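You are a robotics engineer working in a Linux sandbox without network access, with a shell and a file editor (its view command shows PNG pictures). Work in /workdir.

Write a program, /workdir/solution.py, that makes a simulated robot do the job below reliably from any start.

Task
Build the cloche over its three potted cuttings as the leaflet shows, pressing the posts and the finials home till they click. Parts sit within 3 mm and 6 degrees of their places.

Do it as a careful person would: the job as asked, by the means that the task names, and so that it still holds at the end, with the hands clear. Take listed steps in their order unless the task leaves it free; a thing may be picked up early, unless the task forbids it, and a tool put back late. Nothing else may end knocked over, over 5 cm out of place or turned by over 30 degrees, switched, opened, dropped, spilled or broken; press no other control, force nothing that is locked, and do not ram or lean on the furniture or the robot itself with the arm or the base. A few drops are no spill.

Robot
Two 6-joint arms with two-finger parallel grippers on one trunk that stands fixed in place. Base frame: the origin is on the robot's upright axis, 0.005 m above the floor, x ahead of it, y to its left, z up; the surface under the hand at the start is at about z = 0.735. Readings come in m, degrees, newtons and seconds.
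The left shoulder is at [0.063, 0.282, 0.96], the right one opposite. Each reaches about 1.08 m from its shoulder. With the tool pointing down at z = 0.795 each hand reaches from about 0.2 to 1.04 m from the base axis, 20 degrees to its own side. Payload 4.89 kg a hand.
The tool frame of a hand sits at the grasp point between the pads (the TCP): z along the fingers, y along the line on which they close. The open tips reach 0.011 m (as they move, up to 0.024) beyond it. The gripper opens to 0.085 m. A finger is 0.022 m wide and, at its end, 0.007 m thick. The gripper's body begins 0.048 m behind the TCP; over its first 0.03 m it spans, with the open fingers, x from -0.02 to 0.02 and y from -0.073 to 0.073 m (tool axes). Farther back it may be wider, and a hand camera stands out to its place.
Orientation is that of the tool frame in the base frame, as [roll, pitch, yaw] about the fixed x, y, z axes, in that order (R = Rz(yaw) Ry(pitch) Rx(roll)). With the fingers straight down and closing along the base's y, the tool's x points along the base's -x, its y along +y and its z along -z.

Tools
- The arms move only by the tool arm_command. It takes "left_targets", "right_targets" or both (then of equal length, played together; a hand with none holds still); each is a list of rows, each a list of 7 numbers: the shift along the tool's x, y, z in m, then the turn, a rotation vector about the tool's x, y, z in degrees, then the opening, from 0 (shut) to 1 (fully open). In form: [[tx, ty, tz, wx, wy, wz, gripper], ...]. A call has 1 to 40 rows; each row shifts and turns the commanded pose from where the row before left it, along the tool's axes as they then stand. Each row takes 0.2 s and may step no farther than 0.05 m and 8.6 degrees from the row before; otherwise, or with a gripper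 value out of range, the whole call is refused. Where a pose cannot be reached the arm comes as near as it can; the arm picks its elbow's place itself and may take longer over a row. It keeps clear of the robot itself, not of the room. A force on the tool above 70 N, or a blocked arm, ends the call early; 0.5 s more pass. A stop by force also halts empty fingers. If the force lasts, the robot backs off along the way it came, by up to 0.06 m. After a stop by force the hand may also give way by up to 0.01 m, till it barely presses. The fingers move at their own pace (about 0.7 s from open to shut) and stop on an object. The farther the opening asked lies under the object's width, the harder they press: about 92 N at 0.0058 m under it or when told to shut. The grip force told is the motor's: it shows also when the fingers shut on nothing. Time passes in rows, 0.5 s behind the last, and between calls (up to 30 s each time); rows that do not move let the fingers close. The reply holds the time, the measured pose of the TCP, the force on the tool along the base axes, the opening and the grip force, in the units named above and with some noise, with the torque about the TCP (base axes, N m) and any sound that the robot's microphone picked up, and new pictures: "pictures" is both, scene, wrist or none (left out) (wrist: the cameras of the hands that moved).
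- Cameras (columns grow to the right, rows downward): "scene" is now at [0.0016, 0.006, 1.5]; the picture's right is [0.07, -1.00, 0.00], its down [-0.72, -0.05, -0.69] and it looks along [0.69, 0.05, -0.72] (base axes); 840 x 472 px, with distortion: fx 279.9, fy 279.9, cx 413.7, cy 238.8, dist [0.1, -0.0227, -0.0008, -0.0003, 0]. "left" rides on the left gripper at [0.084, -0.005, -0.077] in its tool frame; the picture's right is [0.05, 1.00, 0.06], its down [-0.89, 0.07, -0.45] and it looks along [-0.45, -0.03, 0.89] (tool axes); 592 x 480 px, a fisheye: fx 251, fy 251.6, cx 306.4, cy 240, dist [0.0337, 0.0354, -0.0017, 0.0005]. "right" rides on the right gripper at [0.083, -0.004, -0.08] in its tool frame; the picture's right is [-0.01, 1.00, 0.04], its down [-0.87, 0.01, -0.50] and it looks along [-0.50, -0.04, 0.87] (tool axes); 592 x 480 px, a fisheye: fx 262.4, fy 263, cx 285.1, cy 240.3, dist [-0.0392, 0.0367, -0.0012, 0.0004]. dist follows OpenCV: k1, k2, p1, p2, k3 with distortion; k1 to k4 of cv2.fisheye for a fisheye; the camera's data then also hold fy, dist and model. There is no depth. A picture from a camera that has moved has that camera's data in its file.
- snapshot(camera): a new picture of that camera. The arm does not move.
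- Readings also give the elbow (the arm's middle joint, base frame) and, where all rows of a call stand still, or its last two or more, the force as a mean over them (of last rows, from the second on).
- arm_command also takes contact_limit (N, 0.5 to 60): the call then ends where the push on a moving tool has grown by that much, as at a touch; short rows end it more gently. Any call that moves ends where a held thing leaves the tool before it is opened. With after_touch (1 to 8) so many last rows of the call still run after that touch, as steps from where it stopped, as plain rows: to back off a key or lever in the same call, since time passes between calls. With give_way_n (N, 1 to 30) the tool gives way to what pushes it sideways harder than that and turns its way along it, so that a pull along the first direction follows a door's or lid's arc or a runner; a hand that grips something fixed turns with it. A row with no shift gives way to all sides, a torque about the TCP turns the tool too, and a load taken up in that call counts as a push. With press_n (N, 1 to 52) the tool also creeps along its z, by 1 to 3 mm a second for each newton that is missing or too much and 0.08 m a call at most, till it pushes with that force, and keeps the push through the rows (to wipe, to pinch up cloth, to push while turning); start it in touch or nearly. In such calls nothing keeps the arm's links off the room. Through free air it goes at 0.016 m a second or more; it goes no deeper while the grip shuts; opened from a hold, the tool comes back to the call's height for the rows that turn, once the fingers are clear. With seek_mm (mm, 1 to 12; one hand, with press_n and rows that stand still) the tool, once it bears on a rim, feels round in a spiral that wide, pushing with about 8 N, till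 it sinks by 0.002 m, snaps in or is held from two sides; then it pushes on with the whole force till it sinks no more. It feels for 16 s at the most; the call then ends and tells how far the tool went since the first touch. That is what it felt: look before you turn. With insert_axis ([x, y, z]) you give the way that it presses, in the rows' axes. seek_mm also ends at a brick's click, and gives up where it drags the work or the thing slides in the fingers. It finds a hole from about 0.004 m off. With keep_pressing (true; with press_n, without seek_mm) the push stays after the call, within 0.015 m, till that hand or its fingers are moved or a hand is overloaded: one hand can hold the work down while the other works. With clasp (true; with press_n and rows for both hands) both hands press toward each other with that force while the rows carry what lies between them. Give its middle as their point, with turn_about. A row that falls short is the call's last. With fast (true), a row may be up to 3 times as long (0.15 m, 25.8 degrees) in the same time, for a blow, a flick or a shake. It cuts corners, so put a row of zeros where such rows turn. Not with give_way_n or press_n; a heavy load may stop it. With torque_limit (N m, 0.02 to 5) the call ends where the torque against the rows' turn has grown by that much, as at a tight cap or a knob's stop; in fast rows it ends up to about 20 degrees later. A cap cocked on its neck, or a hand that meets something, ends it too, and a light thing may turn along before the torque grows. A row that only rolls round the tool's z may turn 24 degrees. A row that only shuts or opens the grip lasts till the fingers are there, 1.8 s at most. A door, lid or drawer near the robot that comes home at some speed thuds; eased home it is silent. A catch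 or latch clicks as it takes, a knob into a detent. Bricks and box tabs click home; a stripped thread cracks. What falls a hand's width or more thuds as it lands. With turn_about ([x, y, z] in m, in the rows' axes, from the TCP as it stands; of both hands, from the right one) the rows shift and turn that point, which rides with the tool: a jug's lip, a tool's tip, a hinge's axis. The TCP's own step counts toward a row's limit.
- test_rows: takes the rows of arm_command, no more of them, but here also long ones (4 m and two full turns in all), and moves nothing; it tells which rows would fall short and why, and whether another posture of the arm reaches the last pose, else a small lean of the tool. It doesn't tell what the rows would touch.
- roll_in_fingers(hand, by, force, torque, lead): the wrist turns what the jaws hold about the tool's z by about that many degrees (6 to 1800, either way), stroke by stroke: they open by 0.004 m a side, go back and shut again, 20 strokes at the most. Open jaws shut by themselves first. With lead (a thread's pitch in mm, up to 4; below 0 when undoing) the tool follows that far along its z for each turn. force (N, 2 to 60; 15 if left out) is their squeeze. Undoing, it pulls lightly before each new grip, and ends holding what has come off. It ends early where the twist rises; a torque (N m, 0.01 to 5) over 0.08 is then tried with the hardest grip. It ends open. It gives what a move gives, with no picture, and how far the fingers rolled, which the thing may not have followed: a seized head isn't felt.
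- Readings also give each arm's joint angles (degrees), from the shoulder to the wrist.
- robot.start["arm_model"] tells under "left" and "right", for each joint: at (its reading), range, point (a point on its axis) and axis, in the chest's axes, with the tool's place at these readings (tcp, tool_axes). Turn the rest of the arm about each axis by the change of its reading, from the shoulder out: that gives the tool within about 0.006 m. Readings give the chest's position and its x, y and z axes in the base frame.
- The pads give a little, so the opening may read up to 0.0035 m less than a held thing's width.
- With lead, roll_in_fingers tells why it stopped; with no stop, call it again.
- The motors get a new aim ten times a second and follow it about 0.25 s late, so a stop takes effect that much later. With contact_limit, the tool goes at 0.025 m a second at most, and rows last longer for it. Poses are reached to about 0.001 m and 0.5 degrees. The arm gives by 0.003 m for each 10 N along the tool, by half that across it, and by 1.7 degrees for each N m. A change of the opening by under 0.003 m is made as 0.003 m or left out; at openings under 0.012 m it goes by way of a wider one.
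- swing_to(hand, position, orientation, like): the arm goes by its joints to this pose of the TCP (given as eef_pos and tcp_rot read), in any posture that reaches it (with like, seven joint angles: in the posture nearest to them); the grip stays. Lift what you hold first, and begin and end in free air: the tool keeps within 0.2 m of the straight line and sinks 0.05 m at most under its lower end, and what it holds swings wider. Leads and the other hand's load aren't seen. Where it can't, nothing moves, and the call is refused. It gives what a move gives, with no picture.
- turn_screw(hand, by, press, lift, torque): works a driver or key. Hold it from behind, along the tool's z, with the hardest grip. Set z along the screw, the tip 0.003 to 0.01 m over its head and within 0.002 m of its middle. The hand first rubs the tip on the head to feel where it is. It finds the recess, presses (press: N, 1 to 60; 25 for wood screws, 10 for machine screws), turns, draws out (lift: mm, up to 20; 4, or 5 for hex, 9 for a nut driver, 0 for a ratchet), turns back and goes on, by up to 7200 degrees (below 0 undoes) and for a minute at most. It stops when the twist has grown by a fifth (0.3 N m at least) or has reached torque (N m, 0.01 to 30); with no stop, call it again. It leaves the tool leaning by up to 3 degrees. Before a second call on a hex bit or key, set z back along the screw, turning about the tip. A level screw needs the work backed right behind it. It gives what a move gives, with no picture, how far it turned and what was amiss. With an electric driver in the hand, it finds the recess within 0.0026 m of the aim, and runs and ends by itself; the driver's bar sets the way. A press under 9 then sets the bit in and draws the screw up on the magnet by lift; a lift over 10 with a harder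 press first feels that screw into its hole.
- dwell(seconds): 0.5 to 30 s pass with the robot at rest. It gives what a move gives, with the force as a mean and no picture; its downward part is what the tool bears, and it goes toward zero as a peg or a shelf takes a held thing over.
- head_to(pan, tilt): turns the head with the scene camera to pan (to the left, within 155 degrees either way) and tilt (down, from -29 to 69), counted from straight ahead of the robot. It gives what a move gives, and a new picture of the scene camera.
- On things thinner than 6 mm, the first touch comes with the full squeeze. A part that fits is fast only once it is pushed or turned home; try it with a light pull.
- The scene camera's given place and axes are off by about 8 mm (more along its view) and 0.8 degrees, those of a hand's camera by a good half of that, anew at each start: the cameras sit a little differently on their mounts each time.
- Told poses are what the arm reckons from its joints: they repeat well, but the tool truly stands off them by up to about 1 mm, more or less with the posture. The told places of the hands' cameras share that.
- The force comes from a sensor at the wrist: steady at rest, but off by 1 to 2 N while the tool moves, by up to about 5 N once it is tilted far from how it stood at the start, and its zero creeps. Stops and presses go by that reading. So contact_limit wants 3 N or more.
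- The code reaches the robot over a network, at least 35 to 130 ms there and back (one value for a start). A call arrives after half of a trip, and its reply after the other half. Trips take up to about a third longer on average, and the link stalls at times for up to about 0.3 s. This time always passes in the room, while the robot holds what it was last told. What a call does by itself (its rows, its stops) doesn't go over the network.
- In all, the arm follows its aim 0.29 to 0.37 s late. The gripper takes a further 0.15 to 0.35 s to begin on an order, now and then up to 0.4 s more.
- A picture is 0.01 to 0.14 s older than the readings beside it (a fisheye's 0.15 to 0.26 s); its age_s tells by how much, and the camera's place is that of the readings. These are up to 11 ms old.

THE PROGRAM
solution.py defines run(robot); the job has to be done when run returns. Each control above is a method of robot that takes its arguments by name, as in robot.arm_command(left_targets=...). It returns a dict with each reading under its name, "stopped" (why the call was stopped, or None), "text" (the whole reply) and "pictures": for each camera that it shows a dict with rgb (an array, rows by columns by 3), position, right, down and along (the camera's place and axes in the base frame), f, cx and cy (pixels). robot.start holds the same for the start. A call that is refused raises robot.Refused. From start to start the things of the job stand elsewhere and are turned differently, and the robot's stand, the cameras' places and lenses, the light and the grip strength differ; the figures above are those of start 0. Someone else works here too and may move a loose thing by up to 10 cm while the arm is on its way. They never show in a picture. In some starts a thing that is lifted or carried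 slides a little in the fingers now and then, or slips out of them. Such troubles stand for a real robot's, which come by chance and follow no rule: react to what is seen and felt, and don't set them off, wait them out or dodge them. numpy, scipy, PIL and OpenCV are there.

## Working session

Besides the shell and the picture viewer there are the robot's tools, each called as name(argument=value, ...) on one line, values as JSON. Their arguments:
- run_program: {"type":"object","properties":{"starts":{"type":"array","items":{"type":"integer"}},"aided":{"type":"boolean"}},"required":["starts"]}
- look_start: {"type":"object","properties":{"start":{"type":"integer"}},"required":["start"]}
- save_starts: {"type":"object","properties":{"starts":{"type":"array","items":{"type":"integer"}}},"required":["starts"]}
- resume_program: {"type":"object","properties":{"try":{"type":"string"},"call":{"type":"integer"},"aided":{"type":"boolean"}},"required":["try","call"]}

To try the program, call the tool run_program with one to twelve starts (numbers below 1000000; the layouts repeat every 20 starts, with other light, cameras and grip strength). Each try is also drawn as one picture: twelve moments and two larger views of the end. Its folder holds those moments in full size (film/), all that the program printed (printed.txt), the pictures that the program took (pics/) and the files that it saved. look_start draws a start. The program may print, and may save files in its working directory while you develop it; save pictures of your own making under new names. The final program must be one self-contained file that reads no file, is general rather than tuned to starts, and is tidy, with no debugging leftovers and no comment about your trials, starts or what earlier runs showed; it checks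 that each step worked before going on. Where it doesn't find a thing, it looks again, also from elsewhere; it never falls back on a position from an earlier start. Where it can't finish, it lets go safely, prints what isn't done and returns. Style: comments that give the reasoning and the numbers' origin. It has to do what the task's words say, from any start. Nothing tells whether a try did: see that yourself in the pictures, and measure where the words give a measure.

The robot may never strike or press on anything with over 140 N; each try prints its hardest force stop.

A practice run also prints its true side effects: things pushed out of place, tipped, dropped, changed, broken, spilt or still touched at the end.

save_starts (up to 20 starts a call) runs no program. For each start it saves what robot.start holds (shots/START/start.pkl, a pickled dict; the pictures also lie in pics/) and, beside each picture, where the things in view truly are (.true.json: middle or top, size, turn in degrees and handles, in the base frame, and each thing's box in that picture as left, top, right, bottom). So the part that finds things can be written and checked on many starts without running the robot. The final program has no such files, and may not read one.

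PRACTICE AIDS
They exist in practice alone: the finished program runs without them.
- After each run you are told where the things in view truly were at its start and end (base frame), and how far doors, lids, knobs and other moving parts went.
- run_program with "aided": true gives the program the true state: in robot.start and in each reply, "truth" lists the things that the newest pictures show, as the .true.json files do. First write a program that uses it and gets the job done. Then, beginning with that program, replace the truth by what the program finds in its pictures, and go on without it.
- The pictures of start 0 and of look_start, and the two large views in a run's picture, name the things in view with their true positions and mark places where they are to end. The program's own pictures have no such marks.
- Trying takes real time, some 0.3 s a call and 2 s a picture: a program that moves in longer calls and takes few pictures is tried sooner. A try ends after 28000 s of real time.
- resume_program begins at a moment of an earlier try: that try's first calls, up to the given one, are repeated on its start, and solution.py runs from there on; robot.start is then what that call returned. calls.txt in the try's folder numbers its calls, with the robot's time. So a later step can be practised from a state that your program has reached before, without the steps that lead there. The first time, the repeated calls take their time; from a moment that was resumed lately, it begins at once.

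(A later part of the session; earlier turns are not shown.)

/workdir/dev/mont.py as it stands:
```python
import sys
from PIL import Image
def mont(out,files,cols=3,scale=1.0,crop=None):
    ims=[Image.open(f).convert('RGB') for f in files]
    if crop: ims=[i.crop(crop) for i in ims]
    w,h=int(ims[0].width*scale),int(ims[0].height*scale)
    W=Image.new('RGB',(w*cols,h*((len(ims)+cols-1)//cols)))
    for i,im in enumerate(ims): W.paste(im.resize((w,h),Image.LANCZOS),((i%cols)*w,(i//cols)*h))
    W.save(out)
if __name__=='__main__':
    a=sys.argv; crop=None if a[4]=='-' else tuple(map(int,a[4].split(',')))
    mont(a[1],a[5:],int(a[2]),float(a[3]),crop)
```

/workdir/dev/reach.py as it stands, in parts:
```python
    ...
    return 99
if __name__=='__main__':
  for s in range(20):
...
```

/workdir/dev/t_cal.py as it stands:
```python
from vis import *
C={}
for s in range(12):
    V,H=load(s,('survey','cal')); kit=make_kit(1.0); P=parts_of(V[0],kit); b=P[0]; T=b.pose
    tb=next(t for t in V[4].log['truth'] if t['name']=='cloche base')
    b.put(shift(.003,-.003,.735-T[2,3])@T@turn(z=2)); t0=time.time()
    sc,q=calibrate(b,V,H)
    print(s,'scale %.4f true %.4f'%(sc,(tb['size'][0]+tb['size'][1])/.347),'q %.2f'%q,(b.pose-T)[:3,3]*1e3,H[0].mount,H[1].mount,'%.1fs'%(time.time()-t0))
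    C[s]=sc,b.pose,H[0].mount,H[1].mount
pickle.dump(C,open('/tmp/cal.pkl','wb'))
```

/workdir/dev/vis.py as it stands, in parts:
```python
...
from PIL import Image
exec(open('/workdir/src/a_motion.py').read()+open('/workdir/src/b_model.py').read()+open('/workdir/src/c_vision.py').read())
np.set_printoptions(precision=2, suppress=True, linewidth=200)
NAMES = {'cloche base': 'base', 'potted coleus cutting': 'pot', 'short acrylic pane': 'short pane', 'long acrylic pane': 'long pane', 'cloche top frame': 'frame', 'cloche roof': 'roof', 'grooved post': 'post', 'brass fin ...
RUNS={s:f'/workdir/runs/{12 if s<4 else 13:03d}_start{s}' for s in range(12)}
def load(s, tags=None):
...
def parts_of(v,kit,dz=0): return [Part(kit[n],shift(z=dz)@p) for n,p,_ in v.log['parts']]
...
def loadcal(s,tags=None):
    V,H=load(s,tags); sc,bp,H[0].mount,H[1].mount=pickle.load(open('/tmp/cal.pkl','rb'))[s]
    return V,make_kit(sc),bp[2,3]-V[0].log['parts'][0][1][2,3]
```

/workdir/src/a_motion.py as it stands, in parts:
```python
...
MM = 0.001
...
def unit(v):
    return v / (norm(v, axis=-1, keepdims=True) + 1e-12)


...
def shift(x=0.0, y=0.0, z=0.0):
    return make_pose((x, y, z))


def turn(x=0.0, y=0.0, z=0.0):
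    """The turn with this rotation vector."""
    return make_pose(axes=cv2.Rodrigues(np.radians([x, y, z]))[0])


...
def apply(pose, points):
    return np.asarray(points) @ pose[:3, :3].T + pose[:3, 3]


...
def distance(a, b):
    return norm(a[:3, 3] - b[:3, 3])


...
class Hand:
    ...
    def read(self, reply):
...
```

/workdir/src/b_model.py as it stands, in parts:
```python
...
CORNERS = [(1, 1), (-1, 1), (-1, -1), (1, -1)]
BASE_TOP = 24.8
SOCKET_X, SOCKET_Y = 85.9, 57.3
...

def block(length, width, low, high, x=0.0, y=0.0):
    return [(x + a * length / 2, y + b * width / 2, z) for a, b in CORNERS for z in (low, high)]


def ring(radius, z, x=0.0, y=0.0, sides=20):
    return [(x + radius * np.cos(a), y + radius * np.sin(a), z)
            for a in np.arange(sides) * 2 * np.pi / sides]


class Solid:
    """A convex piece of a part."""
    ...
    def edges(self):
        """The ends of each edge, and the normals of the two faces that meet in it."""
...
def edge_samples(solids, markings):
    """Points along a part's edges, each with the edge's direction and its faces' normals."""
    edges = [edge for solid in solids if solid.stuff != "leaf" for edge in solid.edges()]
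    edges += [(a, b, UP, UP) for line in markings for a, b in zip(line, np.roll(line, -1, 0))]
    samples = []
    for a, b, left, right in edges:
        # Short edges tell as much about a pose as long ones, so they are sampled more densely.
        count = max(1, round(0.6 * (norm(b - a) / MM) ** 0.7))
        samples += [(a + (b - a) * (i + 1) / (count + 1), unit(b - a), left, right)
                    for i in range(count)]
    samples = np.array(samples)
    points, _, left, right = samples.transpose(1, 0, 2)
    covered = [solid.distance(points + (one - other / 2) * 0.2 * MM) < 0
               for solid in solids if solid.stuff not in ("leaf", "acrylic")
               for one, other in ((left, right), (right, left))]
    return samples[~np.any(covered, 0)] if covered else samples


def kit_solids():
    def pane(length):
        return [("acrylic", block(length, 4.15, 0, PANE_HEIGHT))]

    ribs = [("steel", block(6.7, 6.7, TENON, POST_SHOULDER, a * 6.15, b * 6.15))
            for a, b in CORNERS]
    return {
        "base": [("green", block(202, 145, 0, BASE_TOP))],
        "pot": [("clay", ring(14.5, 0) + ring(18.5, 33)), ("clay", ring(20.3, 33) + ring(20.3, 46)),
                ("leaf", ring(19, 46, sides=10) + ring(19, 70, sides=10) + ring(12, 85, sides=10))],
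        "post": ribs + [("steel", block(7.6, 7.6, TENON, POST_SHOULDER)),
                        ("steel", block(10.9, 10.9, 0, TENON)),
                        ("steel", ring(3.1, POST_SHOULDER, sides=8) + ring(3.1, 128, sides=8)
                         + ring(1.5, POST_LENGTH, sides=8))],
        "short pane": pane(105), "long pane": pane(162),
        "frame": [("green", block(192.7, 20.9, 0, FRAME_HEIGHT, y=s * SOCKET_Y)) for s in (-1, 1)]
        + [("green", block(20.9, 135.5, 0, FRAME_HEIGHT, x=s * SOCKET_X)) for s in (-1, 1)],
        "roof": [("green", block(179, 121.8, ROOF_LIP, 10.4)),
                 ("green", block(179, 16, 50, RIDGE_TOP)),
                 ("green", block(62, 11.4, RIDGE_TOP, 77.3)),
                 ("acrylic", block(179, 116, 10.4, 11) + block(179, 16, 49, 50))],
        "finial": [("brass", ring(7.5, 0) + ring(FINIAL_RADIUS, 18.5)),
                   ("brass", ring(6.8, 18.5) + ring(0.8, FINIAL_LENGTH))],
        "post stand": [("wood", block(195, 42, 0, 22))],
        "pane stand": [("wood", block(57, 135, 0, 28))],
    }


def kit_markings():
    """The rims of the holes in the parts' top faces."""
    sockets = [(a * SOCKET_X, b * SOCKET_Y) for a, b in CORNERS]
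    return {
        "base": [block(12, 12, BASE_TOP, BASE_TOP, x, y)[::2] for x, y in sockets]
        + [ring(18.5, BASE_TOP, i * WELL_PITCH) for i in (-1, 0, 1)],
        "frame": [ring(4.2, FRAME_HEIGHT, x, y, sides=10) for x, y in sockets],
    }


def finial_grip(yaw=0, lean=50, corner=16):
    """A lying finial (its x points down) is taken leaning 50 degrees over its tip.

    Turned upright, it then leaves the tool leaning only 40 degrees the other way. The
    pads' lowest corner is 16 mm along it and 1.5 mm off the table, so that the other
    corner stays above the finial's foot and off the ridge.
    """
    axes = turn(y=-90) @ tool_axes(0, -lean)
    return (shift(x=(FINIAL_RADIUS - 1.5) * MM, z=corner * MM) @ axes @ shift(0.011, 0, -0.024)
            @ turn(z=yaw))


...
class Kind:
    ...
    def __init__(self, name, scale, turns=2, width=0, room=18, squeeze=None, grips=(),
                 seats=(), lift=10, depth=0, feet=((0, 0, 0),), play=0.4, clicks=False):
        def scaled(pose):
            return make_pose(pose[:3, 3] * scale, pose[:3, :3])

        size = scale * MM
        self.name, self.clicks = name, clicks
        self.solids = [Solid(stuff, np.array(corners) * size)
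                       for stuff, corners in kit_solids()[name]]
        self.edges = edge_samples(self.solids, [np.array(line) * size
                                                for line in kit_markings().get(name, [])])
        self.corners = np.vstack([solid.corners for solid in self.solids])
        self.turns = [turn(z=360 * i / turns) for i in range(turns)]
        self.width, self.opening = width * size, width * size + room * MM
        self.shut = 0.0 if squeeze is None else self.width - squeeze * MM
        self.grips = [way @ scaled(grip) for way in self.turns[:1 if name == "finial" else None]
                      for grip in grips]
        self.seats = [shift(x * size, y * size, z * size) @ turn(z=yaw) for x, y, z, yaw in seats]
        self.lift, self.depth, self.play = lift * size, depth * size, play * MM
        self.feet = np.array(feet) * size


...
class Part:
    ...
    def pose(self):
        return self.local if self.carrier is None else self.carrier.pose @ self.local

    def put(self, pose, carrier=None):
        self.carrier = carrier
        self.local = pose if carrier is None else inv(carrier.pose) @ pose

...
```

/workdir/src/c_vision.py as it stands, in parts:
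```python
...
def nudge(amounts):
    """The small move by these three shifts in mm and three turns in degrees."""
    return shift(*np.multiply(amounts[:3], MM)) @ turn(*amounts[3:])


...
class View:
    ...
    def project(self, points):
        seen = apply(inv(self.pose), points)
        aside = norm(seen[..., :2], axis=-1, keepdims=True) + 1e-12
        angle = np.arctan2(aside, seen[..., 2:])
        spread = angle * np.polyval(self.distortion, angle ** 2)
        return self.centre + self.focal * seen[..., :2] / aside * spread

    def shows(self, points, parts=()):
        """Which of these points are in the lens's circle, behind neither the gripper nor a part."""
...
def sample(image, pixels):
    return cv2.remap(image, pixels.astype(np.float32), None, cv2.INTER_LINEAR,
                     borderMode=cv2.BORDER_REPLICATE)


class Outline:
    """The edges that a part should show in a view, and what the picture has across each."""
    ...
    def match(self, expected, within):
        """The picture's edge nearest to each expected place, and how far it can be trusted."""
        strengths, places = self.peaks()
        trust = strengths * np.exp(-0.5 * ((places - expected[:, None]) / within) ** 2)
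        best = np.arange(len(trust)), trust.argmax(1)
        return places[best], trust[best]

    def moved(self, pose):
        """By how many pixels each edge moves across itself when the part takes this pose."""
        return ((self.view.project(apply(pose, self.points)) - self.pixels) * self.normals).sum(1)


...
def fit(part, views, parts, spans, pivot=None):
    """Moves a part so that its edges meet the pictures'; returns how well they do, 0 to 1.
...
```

View /tmp/m.png

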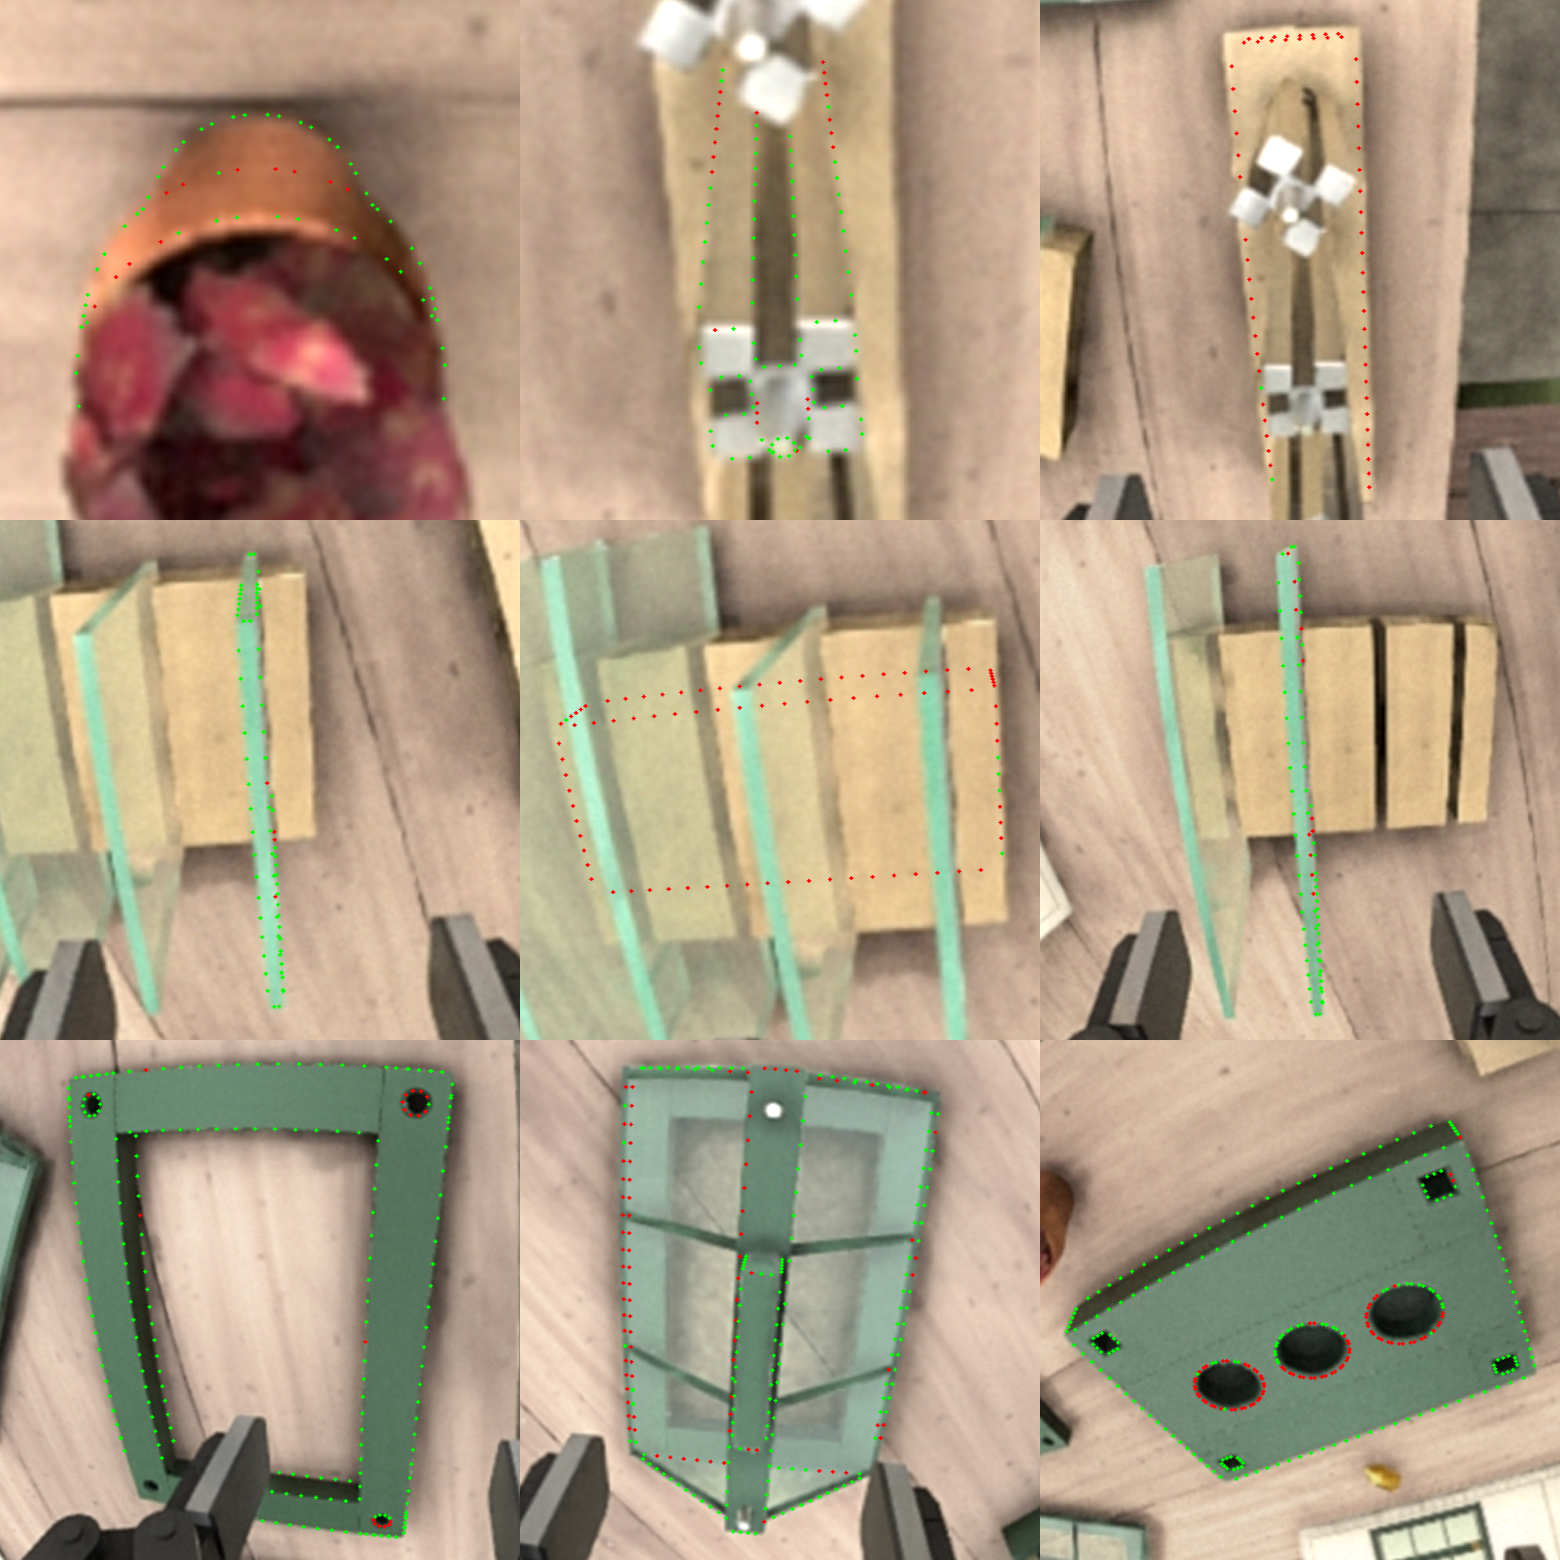

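```bash
cd /workdir/dev && cat > dims.py <<'EOF'
from vis import *
from scipy.spatial import cKDTree
import scipy.sparse as sp
from scipy.sparse.linalg import spsolve
def bar(x,w,y0,z0,y1,z1,t,s):
    n=unit(np.array([z1-z0,y0-y1]))*t
    return [(x+a*w/2,s*(y-k*n[0]),z-k*n[1]) for a in(-1,1) for y,z in((y0,z0),(y1,z1)) for k in(0,1)]
G={'base':(dict(W=145,H=24.8,SX=85.9,SY=57.3,S=12,WR=17.5,WP=49),lambda W,H,SX,SY,S,WR,WP:([('green',block(202,W,0,H))],[block(S,S,H,H,a*SX,b*SY)[::2] for a,b in CORNERS]+[ring(WR,H,i*WP) for i in(-1,0,1)])),
'frame':(dict(B=20.9,H=13.4,SX=85.9,SY=57.3,R=3.8),lambda B,H,SX,SY,R:([('green',block(2*SX+B,B,0,H,y=s*SY)) for s in(-1,1)]+[('green',block(B,2*SY+B,0,H,x=s*SX)) for s in(-1,1)],[ring(R,H,a*SX,b*SY,10) for a,b in CORNERS])),
'pot':(dict(R0=14.5,R1=18.5,R2=20.3,H=46,RI=18),lambda R0,R1,R2,H,RI:([('clay',ring(R0,0)+ring(R1,33)),('clay',ring(R2,33)+ring(R2,H)),('leaf',ring(16,H,sides=10)+ring(19,70,sides=10)+ring(12,85,sides=10))],[ring(RI,H)])),
'post':(dict(W=19,Gr=5.6,H=119.5,L=131.5,R=3.1,H1=128,R1=1.5),lambda W,Gr,H,L,R,H1,R1:([('steel',block((W-Gr)/2,(W-Gr)/2,15.2,H,a*(W+Gr)/4,b*(W+Gr)/4)) for a,b in CORNERS]+[('steel',block(7.6,7.6,15.2,H)),('steel',ring(R,H,sides=10)+ring(R,H1,sides=10)+ring(R1,L,sides=10))],[])),
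'short pane':(dict(L=105,T=4.15,H=103),lambda L,T,H:([('acrylic',block(L,T,0,H))],[])),
'long pane':(dict(L=162,T=4.15,H=103),lambda L,T,H:([('acrylic',block(L,T,0,H))],[])),
'post stand':(dict(L=198,W=44,H=22),lambda L,W,H:([('wood',block(L,W,0,H))],[])),
'pane stand':(dict(L=92,W=138,H=26),lambda L,W,H:([('wood',block(L,W,0,H))],[])),
'roof':(dict(L=179,W=123,Z0=6.2,Z1=10.4,RL=180,RW=17,R0=50,R1=58,HL=62,HW=11.4,H=77.3,PX=73.6,PR=2.6,PH=10,BX=30,BW=3.5,BZ0=13,BZ1=56),lambda L,W,Z0,Z1,RL,RW,R0,R1,HL,HW,H,PX,PR,PH,BX,BW,BZ0,BZ1:([('green',block(L,W,Z0,Z1)),('green',block(RL,RW,R0,R1)),('green',block(HL,HW,R1,H))]+[('steel',ring(PR,R1,s*PX,sides=10)+ring(PR,R1+PH,s*PX,sides=10)) for s in(-1,1)]+[('green',bar(x,BW,61,BZ0,8,BZ1,2,s)) for x in(-BX,BX,L/2-BW/2,BW/2-L/2) for s in(-1,1)],[])),
'finial':(dict(R=7.5,H=18.5,RC=6.5,L=29.5),lambda R,H,RC,L:([('brass',ring(R,0)+ring(R,H)),('brass',ring(RC,H)+ring(.8,L))],[])),
}
def mk(name,d,sc):
    so,ma=G[name][1](**d); so=[Solid(t,np.array(c)*MM*sc) for t,c in so]
    return types.SimpleNamespace(name=name,solids=so,edges=edge_samples(so,[np.array(m)*MM*sc for m in ma]))
def key(e): return np.c_[e[:,0]*300,3*(e[:,2]+e[:,3]),3*abs(e[:,1])]
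def refine(name,runs=range(12),iters=3):
    d=dict(G[name][0]); nd=len(d)
    for it in range(iters):
        Hs=np.zeros((nd+1,nd+1)); gs=np.zeros(nd+1); Q=[]
        for s in runs:
            V,kit,dz=loadcal(s,('survey','cal','locate')); sc=pickle.load(open('/tmp/cal.pkl','rb'))[s][0]
            k0=kit[name]=mk(name,d,sc); D=[]
            for p in d:
                e=mk(name,{**d,p:d[p]+.02},sc).edges; j=cKDTree(key(e)).query(key(k0.edges))[1]; dv=e[j,0]-k0.edges[:,0]
                dv-=k0.edges[:,1]*(dv*k0.edges[:,1]).sum(1)[:,None]; dv[norm(dv,axis=1)>.1*MM]=0; D.append(dv/.02)
            P=parts_of(V[0],kit,dz)
            for i,p in enumerate(P):
                if p.name!=name: continue
                W=[v for v in V if (v.tag!='locate' or v.log['part']==i) and distance(v.pose,p.pose)<.46]
                if not W: continue
                sp_=(5,5,0,0,0,0 if name=='pot' else 3); q=fit(p,W,P,sp_)
                if name=='finial':
                    A=p.pose; p.put(A@shift(z=.027)@turn(x=180)); q2=fit(p,W,P,sp_)
                    if q2<q: p.put(A)
                Q.append(q); R=[]
                for v in W:
                    o=Outline(v,p,P,6)
                    if len(o.points)<3: continue
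                    pl,tr=o.match(np.zeros(len(o.points)),(1.5,.9,.7,.7)[it]); X=apply(p.pose,o.points)
                    f=lambda Y:((v.project(Y)-o.pixels)*o.normals).sum(1)
                    J=[f(apply(p.pose,o.points+dv[o.index]*.1))/.1 for dv in D]
                    c=sample(v.rgb,o.pixels[:,None]+(pl[:,None]+[-1.5,1.5])[...,None]*o.normals[:,None]).mean(2)+5
                    J.append((c[:,0]-c[:,1])/c.sum(1)*BIAS)
                    pv=shift(*p.pose[:3,3])
                    J+=[o.moved(pv@nudge(.1*np.eye(6)[a])@inv(pv)@p.pose)/.1 for a in((0,1,5,2) if name=='base' else (0,1,5))]
                    if name=='base':
                        J.append(f(apply(p.pose,o.points*1.001))/.1)
                        for side in('left','right'):
                            for a in range(6):
                                m=v.hand.mount; v.hand.mount=m+.1*np.eye(6)[a]*(v.hand.side==side); J.append(f(X)/.1); v.hand.mount=m
                    R.append(np.c_[np.array(J).T,pl]*np.sqrt(tr)[:,None])
                if not R: continue
                R=np.vstack(R); N=R[:,:-1].T@R[:,:-1]+np.eye(R.shape[1]-1)*.05; g=R[:,:-1].T@R[:,-1]; a=slice(0,nd+1); b=slice(nd+1,None)
                K=N[a,b]@inv(N[b,b]); Hs+=N[a,a]-K@N[b,a]; gs+=g[a]-K@g[b]
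        x=np.linalg.solve(Hs,gs)
        for j,p in enumerate(d): d[p]=round(float(d[p]+x[j]),2)
        print(name,'q %.3f'%np.mean(Q),d,'bias %.2f'%x[-1],flush=True)
    return d
if __name__=='__main__':
    BIAS=float(sys.argv[1])
    for n in sys.argv[2:]: refine(n.replace('_',' '))
EOF
export OMP_NUM_THREADS=1; (python dims.py 1 base frame pot post short_pane > /tmp/a.txt 2>&1 &  python dims.py 1 long_pane post_stand pane_stand roof finial > /tmp/b.txt 2>&1; wait); cat /tmp/a.txt /tmp/b.txt
```

```text
base q 0.711 {'W': 144.85, 'H': 23.97, 'SX': 85.7, 'SY': 57.17, 'S': 13.28, 'WR': 17.46, 'WP': 49.39} bias 0.59
base q 0.699 {'W': 144.85, 'H': 23.92, 'SX': 85.69, 'SY': 57.16, 'S': 13.48, 'WR': 17.49, 'WP': 49.41} bias 0.57
base q 0.689 {'W': 144.86, 'H': 23.99, 'SX': 85.69, 'SY': 57.16, 'S': 13.56, 'WR': 17.52, 'WP': 49.4} bias 0.54
frame q 0.773 {'B': 20.81, 'H': 13.5, 'SX': 85.99, 'SY': 57.33, 'R': 4.12} bias 0.29
frame q 0.772 {'B': 20.77, 'H': 13.58, 'SX': 86.01, 'SY': 57.33, 'R': 4.27} bias 0.32
frame q 0.770 {'B': 20.74, 'H': 13.62, 'SX': 86.01, 'SY': 57.32, 'R': 4.34} bias 0.32
pot q 0.557 {'R0': 13.81, 'R1': 18.75, 'R2': 20.2, 'H': 46.36, 'RI': 18.56} bias 0.26
pot q 0.618 {'R0': 13.76, 'R1': 18.84, 'R2': 20.24, 'H': 46.54, 'RI': 19.03} bias 0.46
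pot q 0.634 {'R0': 13.79, 'R1': 18.89, 'R2': 20.3, 'H': 46.68, 'RI': 19.41} bias 0.55
post q 0.653 {'W': 18.81, 'Gr': 5.53, 'H': 119.66, 'L': 131.46, 'R': 2.98, 'H1': 127.94, 'R1': 1.33} bias 0.34
post q 0.661 {'W': 18.74, 'Gr': 5.52, 'H': 119.72, 'L': 131.45, 'R': 2.88, 'H1': 128.08, 'R1': 1.28} bias 0.30
post q 0.662 {'W': 18.71, 'Gr': 5.53, 'H': 119.75, 'L': 131.44, 'R': 2.81, 'H1': 128.23, 'R1': 1.25} bias 0.27
short pane q 0.649 {'L': 104.89, 'T': 4.11, 'H': 103.17} bias 0.18
short pane q 0.650 {'L': 104.9, 'T': 4.13, 'H': 103.18} bias 0.21
short pane q 0.650 {'L': 104.92, 'T': 4.14, 'H': 103.18} bias 0.22
long pane q 0.651 {'L': 162.4, 'T': 4.11, 'H': 103.2} bias 0.27
long pane q 0.655 {'L': 162.45, 'T': 4.11, 'H': 103.24} bias 0.23
long pane q 0.655 {'L': 162.47, 'T': 4.11, 'H': 103.26} bias 0.20
post stand q 0.582 {'L': 199.44, 'W': 45.29, 'H': 21.59} bias -0.25
post stand q 0.669 {'L': 200.12, 'W': 45.75, 'H': 21.52} bias -0.10
post stand q 0.685 {'L': 200.42, 'W': 45.87, 'H': 21.52} bias -0.06
pane stand q 0.442 {'L': 93.74, 'W': 137.62, 'H': 27.49} bias -0.35
pane stand q 0.537 {'L': 94.64, 'W': 137.51, 'H': 28.03} bias -0.10
pane stand q 0.570 {'L': 94.94, 'W': 137.48, 'H': 28.23} bias -0.03
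roof q 0.509 {'L': 178.28, 'W': 122.59, 'Z0': 6.94, 'Z1': 10.88, 'RL': 179.3, 'RW': 16.49, 'R0': 50.6, 'R1': 57.81, 'HL': 62.3, 'HW': 11.12, 'H': 76.31, 'PX': 74.28, 'PR': 2.39, 'PH': 9.64, 'BX': 29.91, 'BW': 2.7, 'BZ0': 12.35, 'BZ1': 54.14} bias -1.12
roof q 0.540 {'L': 177.94, 'W': 122.51, 'Z0': 7.12, 'Z1': 11.34, 'RL': 178.86, 'RW': 16.28, 'R0': 50.7, 'R1': 57.86, 'HL': 62.33, 'HW': 10.9, 'H': 75.89, 'PX': 74.66, 'PR': 2.36, 'PH': 9.26, 'BX': 29.89, 'BW': 2.28, 'BZ0': 12.04, 'BZ1': 53.04} bias -0.99
roof q 0.555 {'L': 177.76, 'W': 122.45, 'Z0': 7.12, 'Z1': 11.74, 'RL': 178.59, 'RW': 16.22, 'R0': 50.69, 'R1': 57.92, 'HL': 62.34, 'HW': 10.71, 'H': 75.74, 'PX': 74.87, 'PR': 2.37, 'PH': 9.08, 'BX': 29.9, 'BW': 2.06, 'BZ0': 11.9, 'BZ1': 52.34} bias -0.81
finial q 0.594 {'R': 7.12, 'H': 18.16, 'RC': 6.72, 'L': 28.57} bias -0.40
finial q 0.644 {'R': 7.05, 'H': 18.06, 'RC': 6.92, 'L': 28.36} bias -0.27
finial q 0.651 {'R': 7.04, 'H': 18.02, 'RC': 7.05, 'L': 28.29} bias -0.22
```

```bash
cd /workdir/dev; export OMP_NUM_THREADS=1; (python dims.py 0 base frame pot post > /tmp/a.txt 2>&1 &  python dims.py 0  roof finial > /tmp/b.txt 2>&1; wait); cat /tmp/a.txt /tmp/b.txt | awk 'NR%3==0'; cd ..; python - <<'EOF'
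import json,glob,numpy as np,collections
R=collections.defaultdict(list)
for s in range(40):
    T=json.load(open(glob.glob(f'shots/{s}/pics/*scene.true.json')[0])); T=T['things'] if isinstance(T,dict) else T
    b=next(t for t in T if t['name']=='cloche base'); sc=(b['size'][0]+b['size'][1])/.3469
    for t in T: R[t['name']].append(np.r_[t['size'],np.array(t['foot_top_z'])-b['foot_top_z'][0]]/sc*1e3)
for k,v in R.items(): print(k,np.mean(v,0).round(1),np.std(v,0).round(1))
EOF
P=runs/013_start8/pics; python dev/mont.py /tmp/m.png 3 0.9 - $(ls $P/*.png | tail -11 | sed -n '1p;2p;3p;5p;6p;7p;9p;10p;11p')
```

```text
base q 0.679 {'W': 144.92, 'H': 23.32, 'SX': 85.71, 'SY': 57.2, 'S': 12.55, 'WR': 17.05, 'WP': 49.4} bias 0.00
frame q 0.775 {'B': 20.74, 'H': 13.37, 'SX': 85.99, 'SY': 57.32, 'R': 3.9} bias 0.00
pot q 0.634 {'R0': 13.57, 'R1': 18.81, 'R2': 20.09, 'H': 46.86, 'RI': 19.09} bias 0.00
post q 0.665 {'W': 18.72, 'Gr': 5.22, 'H': 119.73, 'L': 131.52, 'R': 2.8, 'H1': 128.22, 'R1': 1.31} bias 0.00
roof q 0.558 {'L': 178.32, 'W': 122.46, 'Z0': 6.98, 'Z1': 12.45, 'RL': 178.61, 'RW': 16.76, 'R0': 49.79, 'R1': 58.32, 'HL': 62.92, 'HW': 10.8, 'H': 76.3, 'PX': 74.84, 'PR': 2.12, 'PH': 9.16, 'BX': 29.85, 'BW': 2.79, 'BZ0': 12.43, 'BZ1': 53.96} bias 0.00
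finial q 0.648 {'R': 7.07, 'H': 17.96, 'RC': 7.09, 'L': 28.4} bias 0.00
cloche base [202.  144.9  24.7   0.   24.9] [0.2 0.2 0.3 0.  0.4]
potted coleus cutting [41.  40.6 84.6  0.  84.6] [0.3 0.3 0.2 0.  0.4]
short acrylic pane [104.8   4.  102.9   7.8 110.6] [0.3 0.1 0.4 0.4 0.3]
long acrylic pane [161.9   4.  102.9   7.8 110.6] [0.3 0.1 0.4 0.4 0.3]
cloche top frame [192.6 135.5  13.4   0.   13.3] [0.5 0.4 0.3 0.  0.3]
cloche roof [179.1 121.9  77.3   0.   77.2] [0.4 0.3 0.3 0.2 0.4]
grooved post [ 19.1  19.1 131.6   6.9 138.3] [0.3 0.3 0.3 0.3 0.4]
brass finial [15.3 15.3 29.5  0.  15.3] [0.3 0.3 0.3 0.  0.3]
```

View /tmp/m.png

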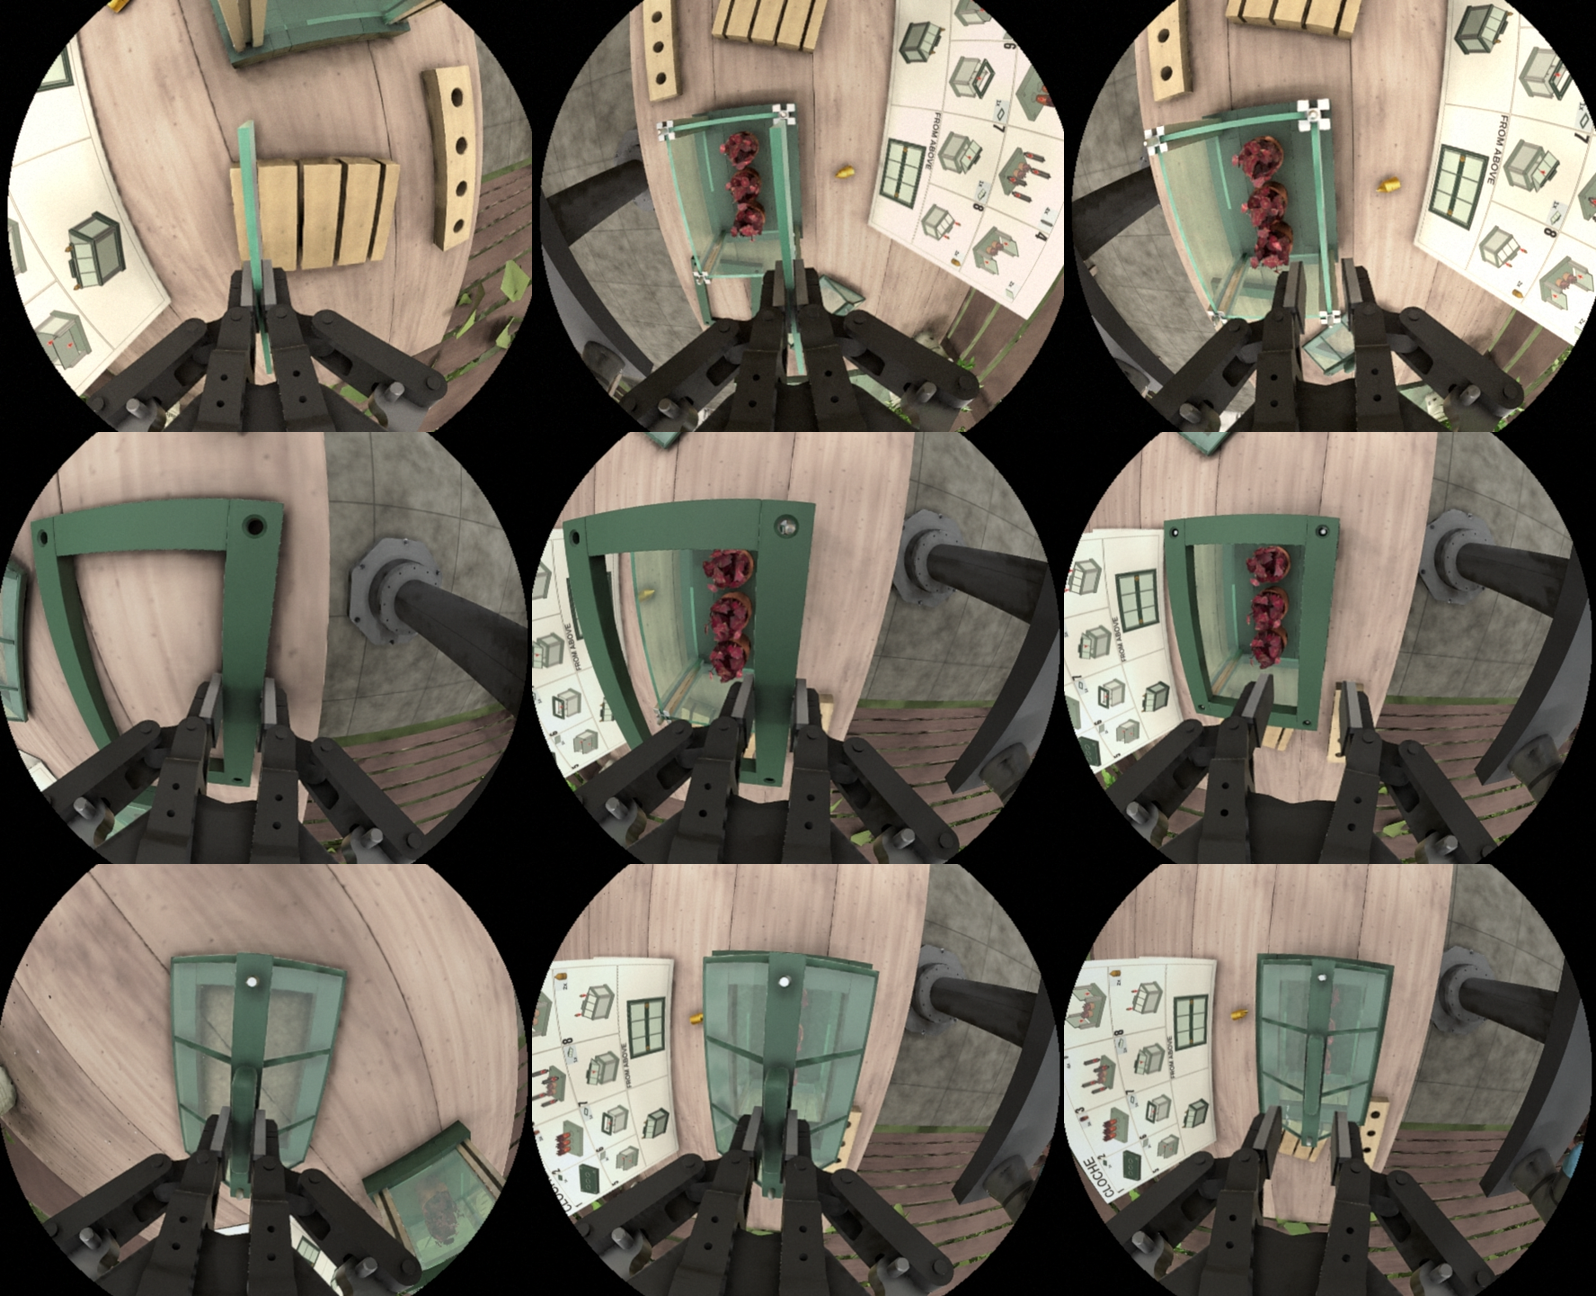

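```bash
cd /workdir && python - <<'EOF'
s=open('src/b_model.py').read()
a=s.index("BASE_TOP = 24.8"); b=s.index("def block(")
s=s[:a]+'''BASE_LENGTH, BASE_WIDTH, BASE_TOP = 202.0, 144.9, 24.7
SOCKET_X, SOCKET_Y = 85.9, 57.3
SOCKETS = [(a * SOCKET_X, b * SOCKET_Y) for a, b in CORNERS]
WELL_PITCH, WELL_FLOOR = 49.4, 7.5
POST_WIDTH, TENON, POST_SHOULDER, POST_LENGTH = 19.0, 15.2, 119.7, 131.5
PANE_LENGTHS, PANE_THICKNESS, PANE_HEIGHT = {"short pane": 104.8, "long pane": 162.1}, 4.1, 103.1
FRAME_FOOT = BASE_TOP - TENON + POST_SHOULDER
FRAME_BAR, FRAME_HEIGHT, ROOF_LIP = 20.8, 13.4, 6.2
ROOF_FOOT = FRAME_FOOT + FRAME_HEIGHT - ROOF_LIP
RIDGE_TOP, RIDGE_PIN_X, RIDGE_PIN = 58.0, 74.8, 9.5
FINIAL_RADIUS, FINIAL_LENGTH = 7.65, 29.0
POST_PITCH, POST_FLOOR = 47.7, 6.9      # in their stand
PANE_PITCH, PANE_FLOOR = 34.1, 7.8


'''+s[b:]
a=s.index("def kit_solids():"); b=s.index("def finial_grip(")
s=s[:a]+'''def kit_solids():
    """Each part as convex pieces. Leaves and the roof's glass hide things but have no edges."""
    ribs = [block(6.7, 6.7, TENON, POST_SHOULDER, a * 6.05, b * 6.05) for a, b in CORNERS]
    post = ribs + [block(7.6, 7.6, TENON, POST_SHOULDER), block(10.9, 10.9, 0, TENON),
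                   ring(2.9, POST_SHOULDER, sides=10) + ring(2.9, 128.2, sides=10)
                   + ring(1.3, POST_LENGTH, sides=10)]
    frame = [bar for s in (-1, 1) for bar in (
        block(2 * SOCKET_X + FRAME_BAR, FRAME_BAR, 0, FRAME_HEIGHT, y=s * SOCKET_Y),
        block(FRAME_BAR, 2 * SOCKET_Y + FRAME_BAR, 0, FRAME_HEIGHT, x=s * SOCKET_X))]
    rafters = [block(2.8, 0.1, 10.4, 12.4, x, s * 61) + block(2.8, 0.1, 52, 54, x, s * 8)
               for x in (-87.8, -29.9, 29.9, 87.8) for s in (-1, 1)]
    roof = rafters + [block(178.4, 122.4, ROOF_LIP, 12.2), block(178.6, 16.7, 50, RIDGE_TOP),
                      block(62.8, 10.9, RIDGE_TOP, 76.4)]
    pins = [ring(2.3, RIDGE_TOP, x, sides=10) + ring(2.3, RIDGE_TOP + RIDGE_PIN, x, sides=10)
            for x in (-RIDGE_PIN_X, RIDGE_PIN_X)]
    return {
        "base": {"paint": [block(BASE_LENGTH, BASE_WIDTH, 0, BASE_TOP)]},
        "pot": {"clay": [ring(13.7, 0) + ring(18.9, 33) + ring(20.2, 46.8)],
                "leaf": [ring(17, 46.8, sides=10) + ring(19, 70, sides=10) + ring(12, 85, sides=10)]},
        "post": {"steel": post},
        **{name: {"acrylic": [block(length, PANE_THICKNESS, 0, PANE_HEIGHT)]}
           for name, length in PANE_LENGTHS.items()},
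        "frame": {"paint": frame},
        "roof": {"paint": roof, "steel": pins,
                 "glass": [block(175, 116, 11, 12) + block(175, 15, 51, 52)]},
        "finial": {"brass": [ring(7.2, 0) + ring(7.2, 18) + ring(0.6, FINIAL_LENGTH)]},
        "post stand": {"wood": [block(200, 46, 0, 21.5)]},
        "pane stand": {"wood": [block(95, 137.5, 0, 28.2)]},
    }


def kit_markings():
    """The rims of the holes in the parts' top faces."""
    return {"base": [block(12.5, 12.5, BASE_TOP, BASE_TOP, x, y)[::2] for x, y in SOCKETS]
            + [ring(17.1, BASE_TOP, i * WELL_PITCH) for i in (-1, 0, 1)],
            "frame": [ring(3.9, FRAME_HEIGHT, x, y, sides=10) for x, y in SOCKETS]}


'''+s[b:]
s=s.replace("for stuff, corners in kit_solids()[name]]","for stuff, pieces in kit_solids()[name].items() for corners in pieces]")
s=s.replace('''if solid.stuff != "leaf" for edge in solid.edges()]''','''if solid.stuff not in ("leaf", "glass")
             for edge in solid.edges() if norm(edge[1] - edge[0]) > 0.5 * MM]''')
s=s.replace('''               for solid in solids if solid.stuff not in ("leaf", "acrylic")
               for one, other in ((left, right), (right, left))]
    return samples[~np.any(covered, 0)] if covered else samples''','''               for solid in solids for one, other in ((left, right), (right, left))]
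    return samples[~np.any(covered, 0)]''')
s=s.replace("    sockets = [(a * SOCKET_X, b * SOCKET_Y) for a, b in CORNERS]\n","").replace("in sockets","in SOCKETS")
open('src/b_model.py','w').write(s)
EOF
cd dev; python t_cal.py | cut -c1-70; cat > t_col.py <<'EOF'
from vis import *
def uv(c): c=np.log(c+4); return np.stack([c[...,0]-c[...,1],c[...,2]-c[...,1],c[...,1]],-1)
F={'base':[(0,45,24.7),(0,-45,24.7)],'frame':[(0,57,13.4),(0,-57,13.4)],'roof':[(55,0,58),(-55,0,58)],'pot':[(0,0,62),(8,0,60),(-8,0,60),(0,8,60)],'finial':[(0,0,8),(0,0,14)],'long pane':[(60,0,103),(-60,0,103)],'post':[(6,6,119.7),(-6,-6,119.7)],'post stand':[(90,15,21.5),(-90,-15,21.5)]}
print('grip  table',list(F))
for s in range(12):
  V,kit,dz=loadcal(s,('survey','cal')); P=parts_of(V[0],kit,dz)
  for side in (('left','right')[s%2],):
    W=[v for v in V if v.hand.side==side]
    g=np.array([np.median(uv(v.rgb[450:475,240:360]).reshape(-1,3),0) for v in W]); gs=g.std(0); g=np.median(g,0); out=[g,gs]
    for n,pts in [('frame',[(0,0,0),(30,0,0)])]+list(F.items()):
        C=[]
        for v in W:
            for p in P:
                if p.name==n and distance(p.pose,v.pose)<.5:
                    X=apply(p.pose,np.array(pts)*MM); ok=v.shows(X,[q for q in P if q is not p]); C+=list(uv(sample(v.rgb,v.project(X)[None])[0][ok]))
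        out.append(np.median(C,0)-g)
    print(s,'|'.join('%3.0f %3.0f %3.0f'%tuple(o*100) for o in out))
EOF
python t_col.py
```

```text
0 scale 0.9770 true 0.9798 q 0.69 [-0.75 -0.21 -0.78] [-2.77 -1.37 -0.
1 scale 0.9733 true 0.9712 q 0.76 [ 0.14  0.07 -0.53] [ 3.75 -2.59  5.
2 scale 1.0177 true 1.0173 q 0.74 [-0.07 -0.48  0.12] [-3.02  1.6   2.
3 scale 1.0275 true 1.0259 q 0.72 [ 0.24  0.04 -1.32] [1.28 4.57 4.61 
4 scale 0.9941 true 0.9942 q 0.70 [-0.68  0.74 -0.06] [ 2.99  1.02 -6.
5 scale 1.0243 true 1.0259 q 0.71 [-0.6  -0.22 -0.63] [-2.3   3.96 -0.
6 scale 0.9776 true 0.9741 q 0.75 [ 0.08 -0.65 -0.83] [ 3.76 -3.08 -2.
7 scale 1.0215 true 1.0231 q 0.72 [-0.69 -0.5  -0.85] [ 0.38 -0.9  -4.
8 scale 1.0154 true 1.0144 q 0.75 [-0.52 -0.47 -0.5 ] [ 2.04 -1.51  0.
9 scale 0.9941 true 0.9942 q 0.72 [-0.05 -0.52  0.29] [ 1.3   1.91  4.
10 scale 1.0296 true 1.0288 q 0.69 [ 0.01 -0.02  0.49] [-5.24 -1.02 -8
11 scale 0.9791 true 0.9798 q 0.71 [-0.42 -0.48 -0.11] [ 0.75 -1.01  6
grip  table ['base', 'frame', 'roof', 'pot', 'finial', 'long pane', 'post', 'post stand']
0   5 -12 385|  2  10  20|  4  -4 155|-29  -6 101|-28  -3 119|-26  -4 116| 80  32  22| 20 -79 133|-27  -8 157| -5   6 139|  6 -21 144
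1   7  -7 368|  1   4  10| -7  -9 187|-24  -1 129|-20   2 138|-23  -3 126| 73  31  31| 20 -64 155|-23  -8 181|  0 -12  91| 11 -20 163
2   4 -14 387|  2   5  21|  1 -16 161|-22  -6 123|-20  -3 129|-21  -4 105| 78  19   3| 28 -87 101|-26  -8 154| -2   5 125| 10  -9 130
3  10 -11 361|  2   4  14|  6  -5 146|-27  -7 123|-27  -4 112|-22  -1 121| 70  17  22| 15 -84 158|-23  -8 150| -1  -1 111| 11  -9 137
4   0  -7 376|  3   8  22|  5  -6 151|-23  -1 121|-24  -6 116|-30  -5  96| 60   9  37|nan nan nan|-22   2 164| -1   5 159|  9 -13 132
5   9  -9 384|  2   4  11|  2  -2 160|-27  -5 104|-26  -4 114|-23  -3 106| 54   1  23|  6 -67 152|-13  -2 143| -1   1  96|  9 -14 135
6   0  -3 385|  3   8  25|  0  -1 169|-23  -7 125|-20  -3 123|-21  -1 108| 61  20  18|nan nan nan|-18  -4 165|  1  -3 130|  7 -21 141
7  13 -13 390|  1   3  12|  6   7 133|-24  -2 105|-23  -2 108|-25  -4  97| 74  21   6| -3 -49 155|-27  -2 160| -3   3 118|  4 -18 136
8   8 -13 371|  2   8  20|  0   1 167|-29  -3 124|-27  -5 122|-23   1 141| 61  17  28| 13 -74 149|-27  -5 158| -5   6 153|  5  -9 152
9   2 -11 389|  3   6  17| -2   4 166|-22  -3 108|-24  -3 131|-21  -1 109| 67  10  21|  5 -49 158|-19  -8 139| -1   1 126|  6 -13 157
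10  -5  -6 388|  3   7  20|  6 -12 157|-25  -3 112|-19  -4 121|-20  -4 115| 54   2   7|nan nan nan|-26 -12 141| -1  -1 125|  9 -19 132
11   4 -28 454|  4   9  38|  0   8  85|-25  12  33|-23  10  35|-29   2  24| 56  25 -62| 10 -61  70|-19  13  79| -4  16  27|  5  -3  72
numpy/_core/fromnumeric.py:3860: RuntimeWarning: Mean of empty slice.
  return _methods._mean(a, axis=axis, dtype=dtype,
numpy/_core/_methods.py:144: RuntimeWarning: invalid value encountered in scalar divide
  ret = ret.dtype.type(ret / rcount)
```

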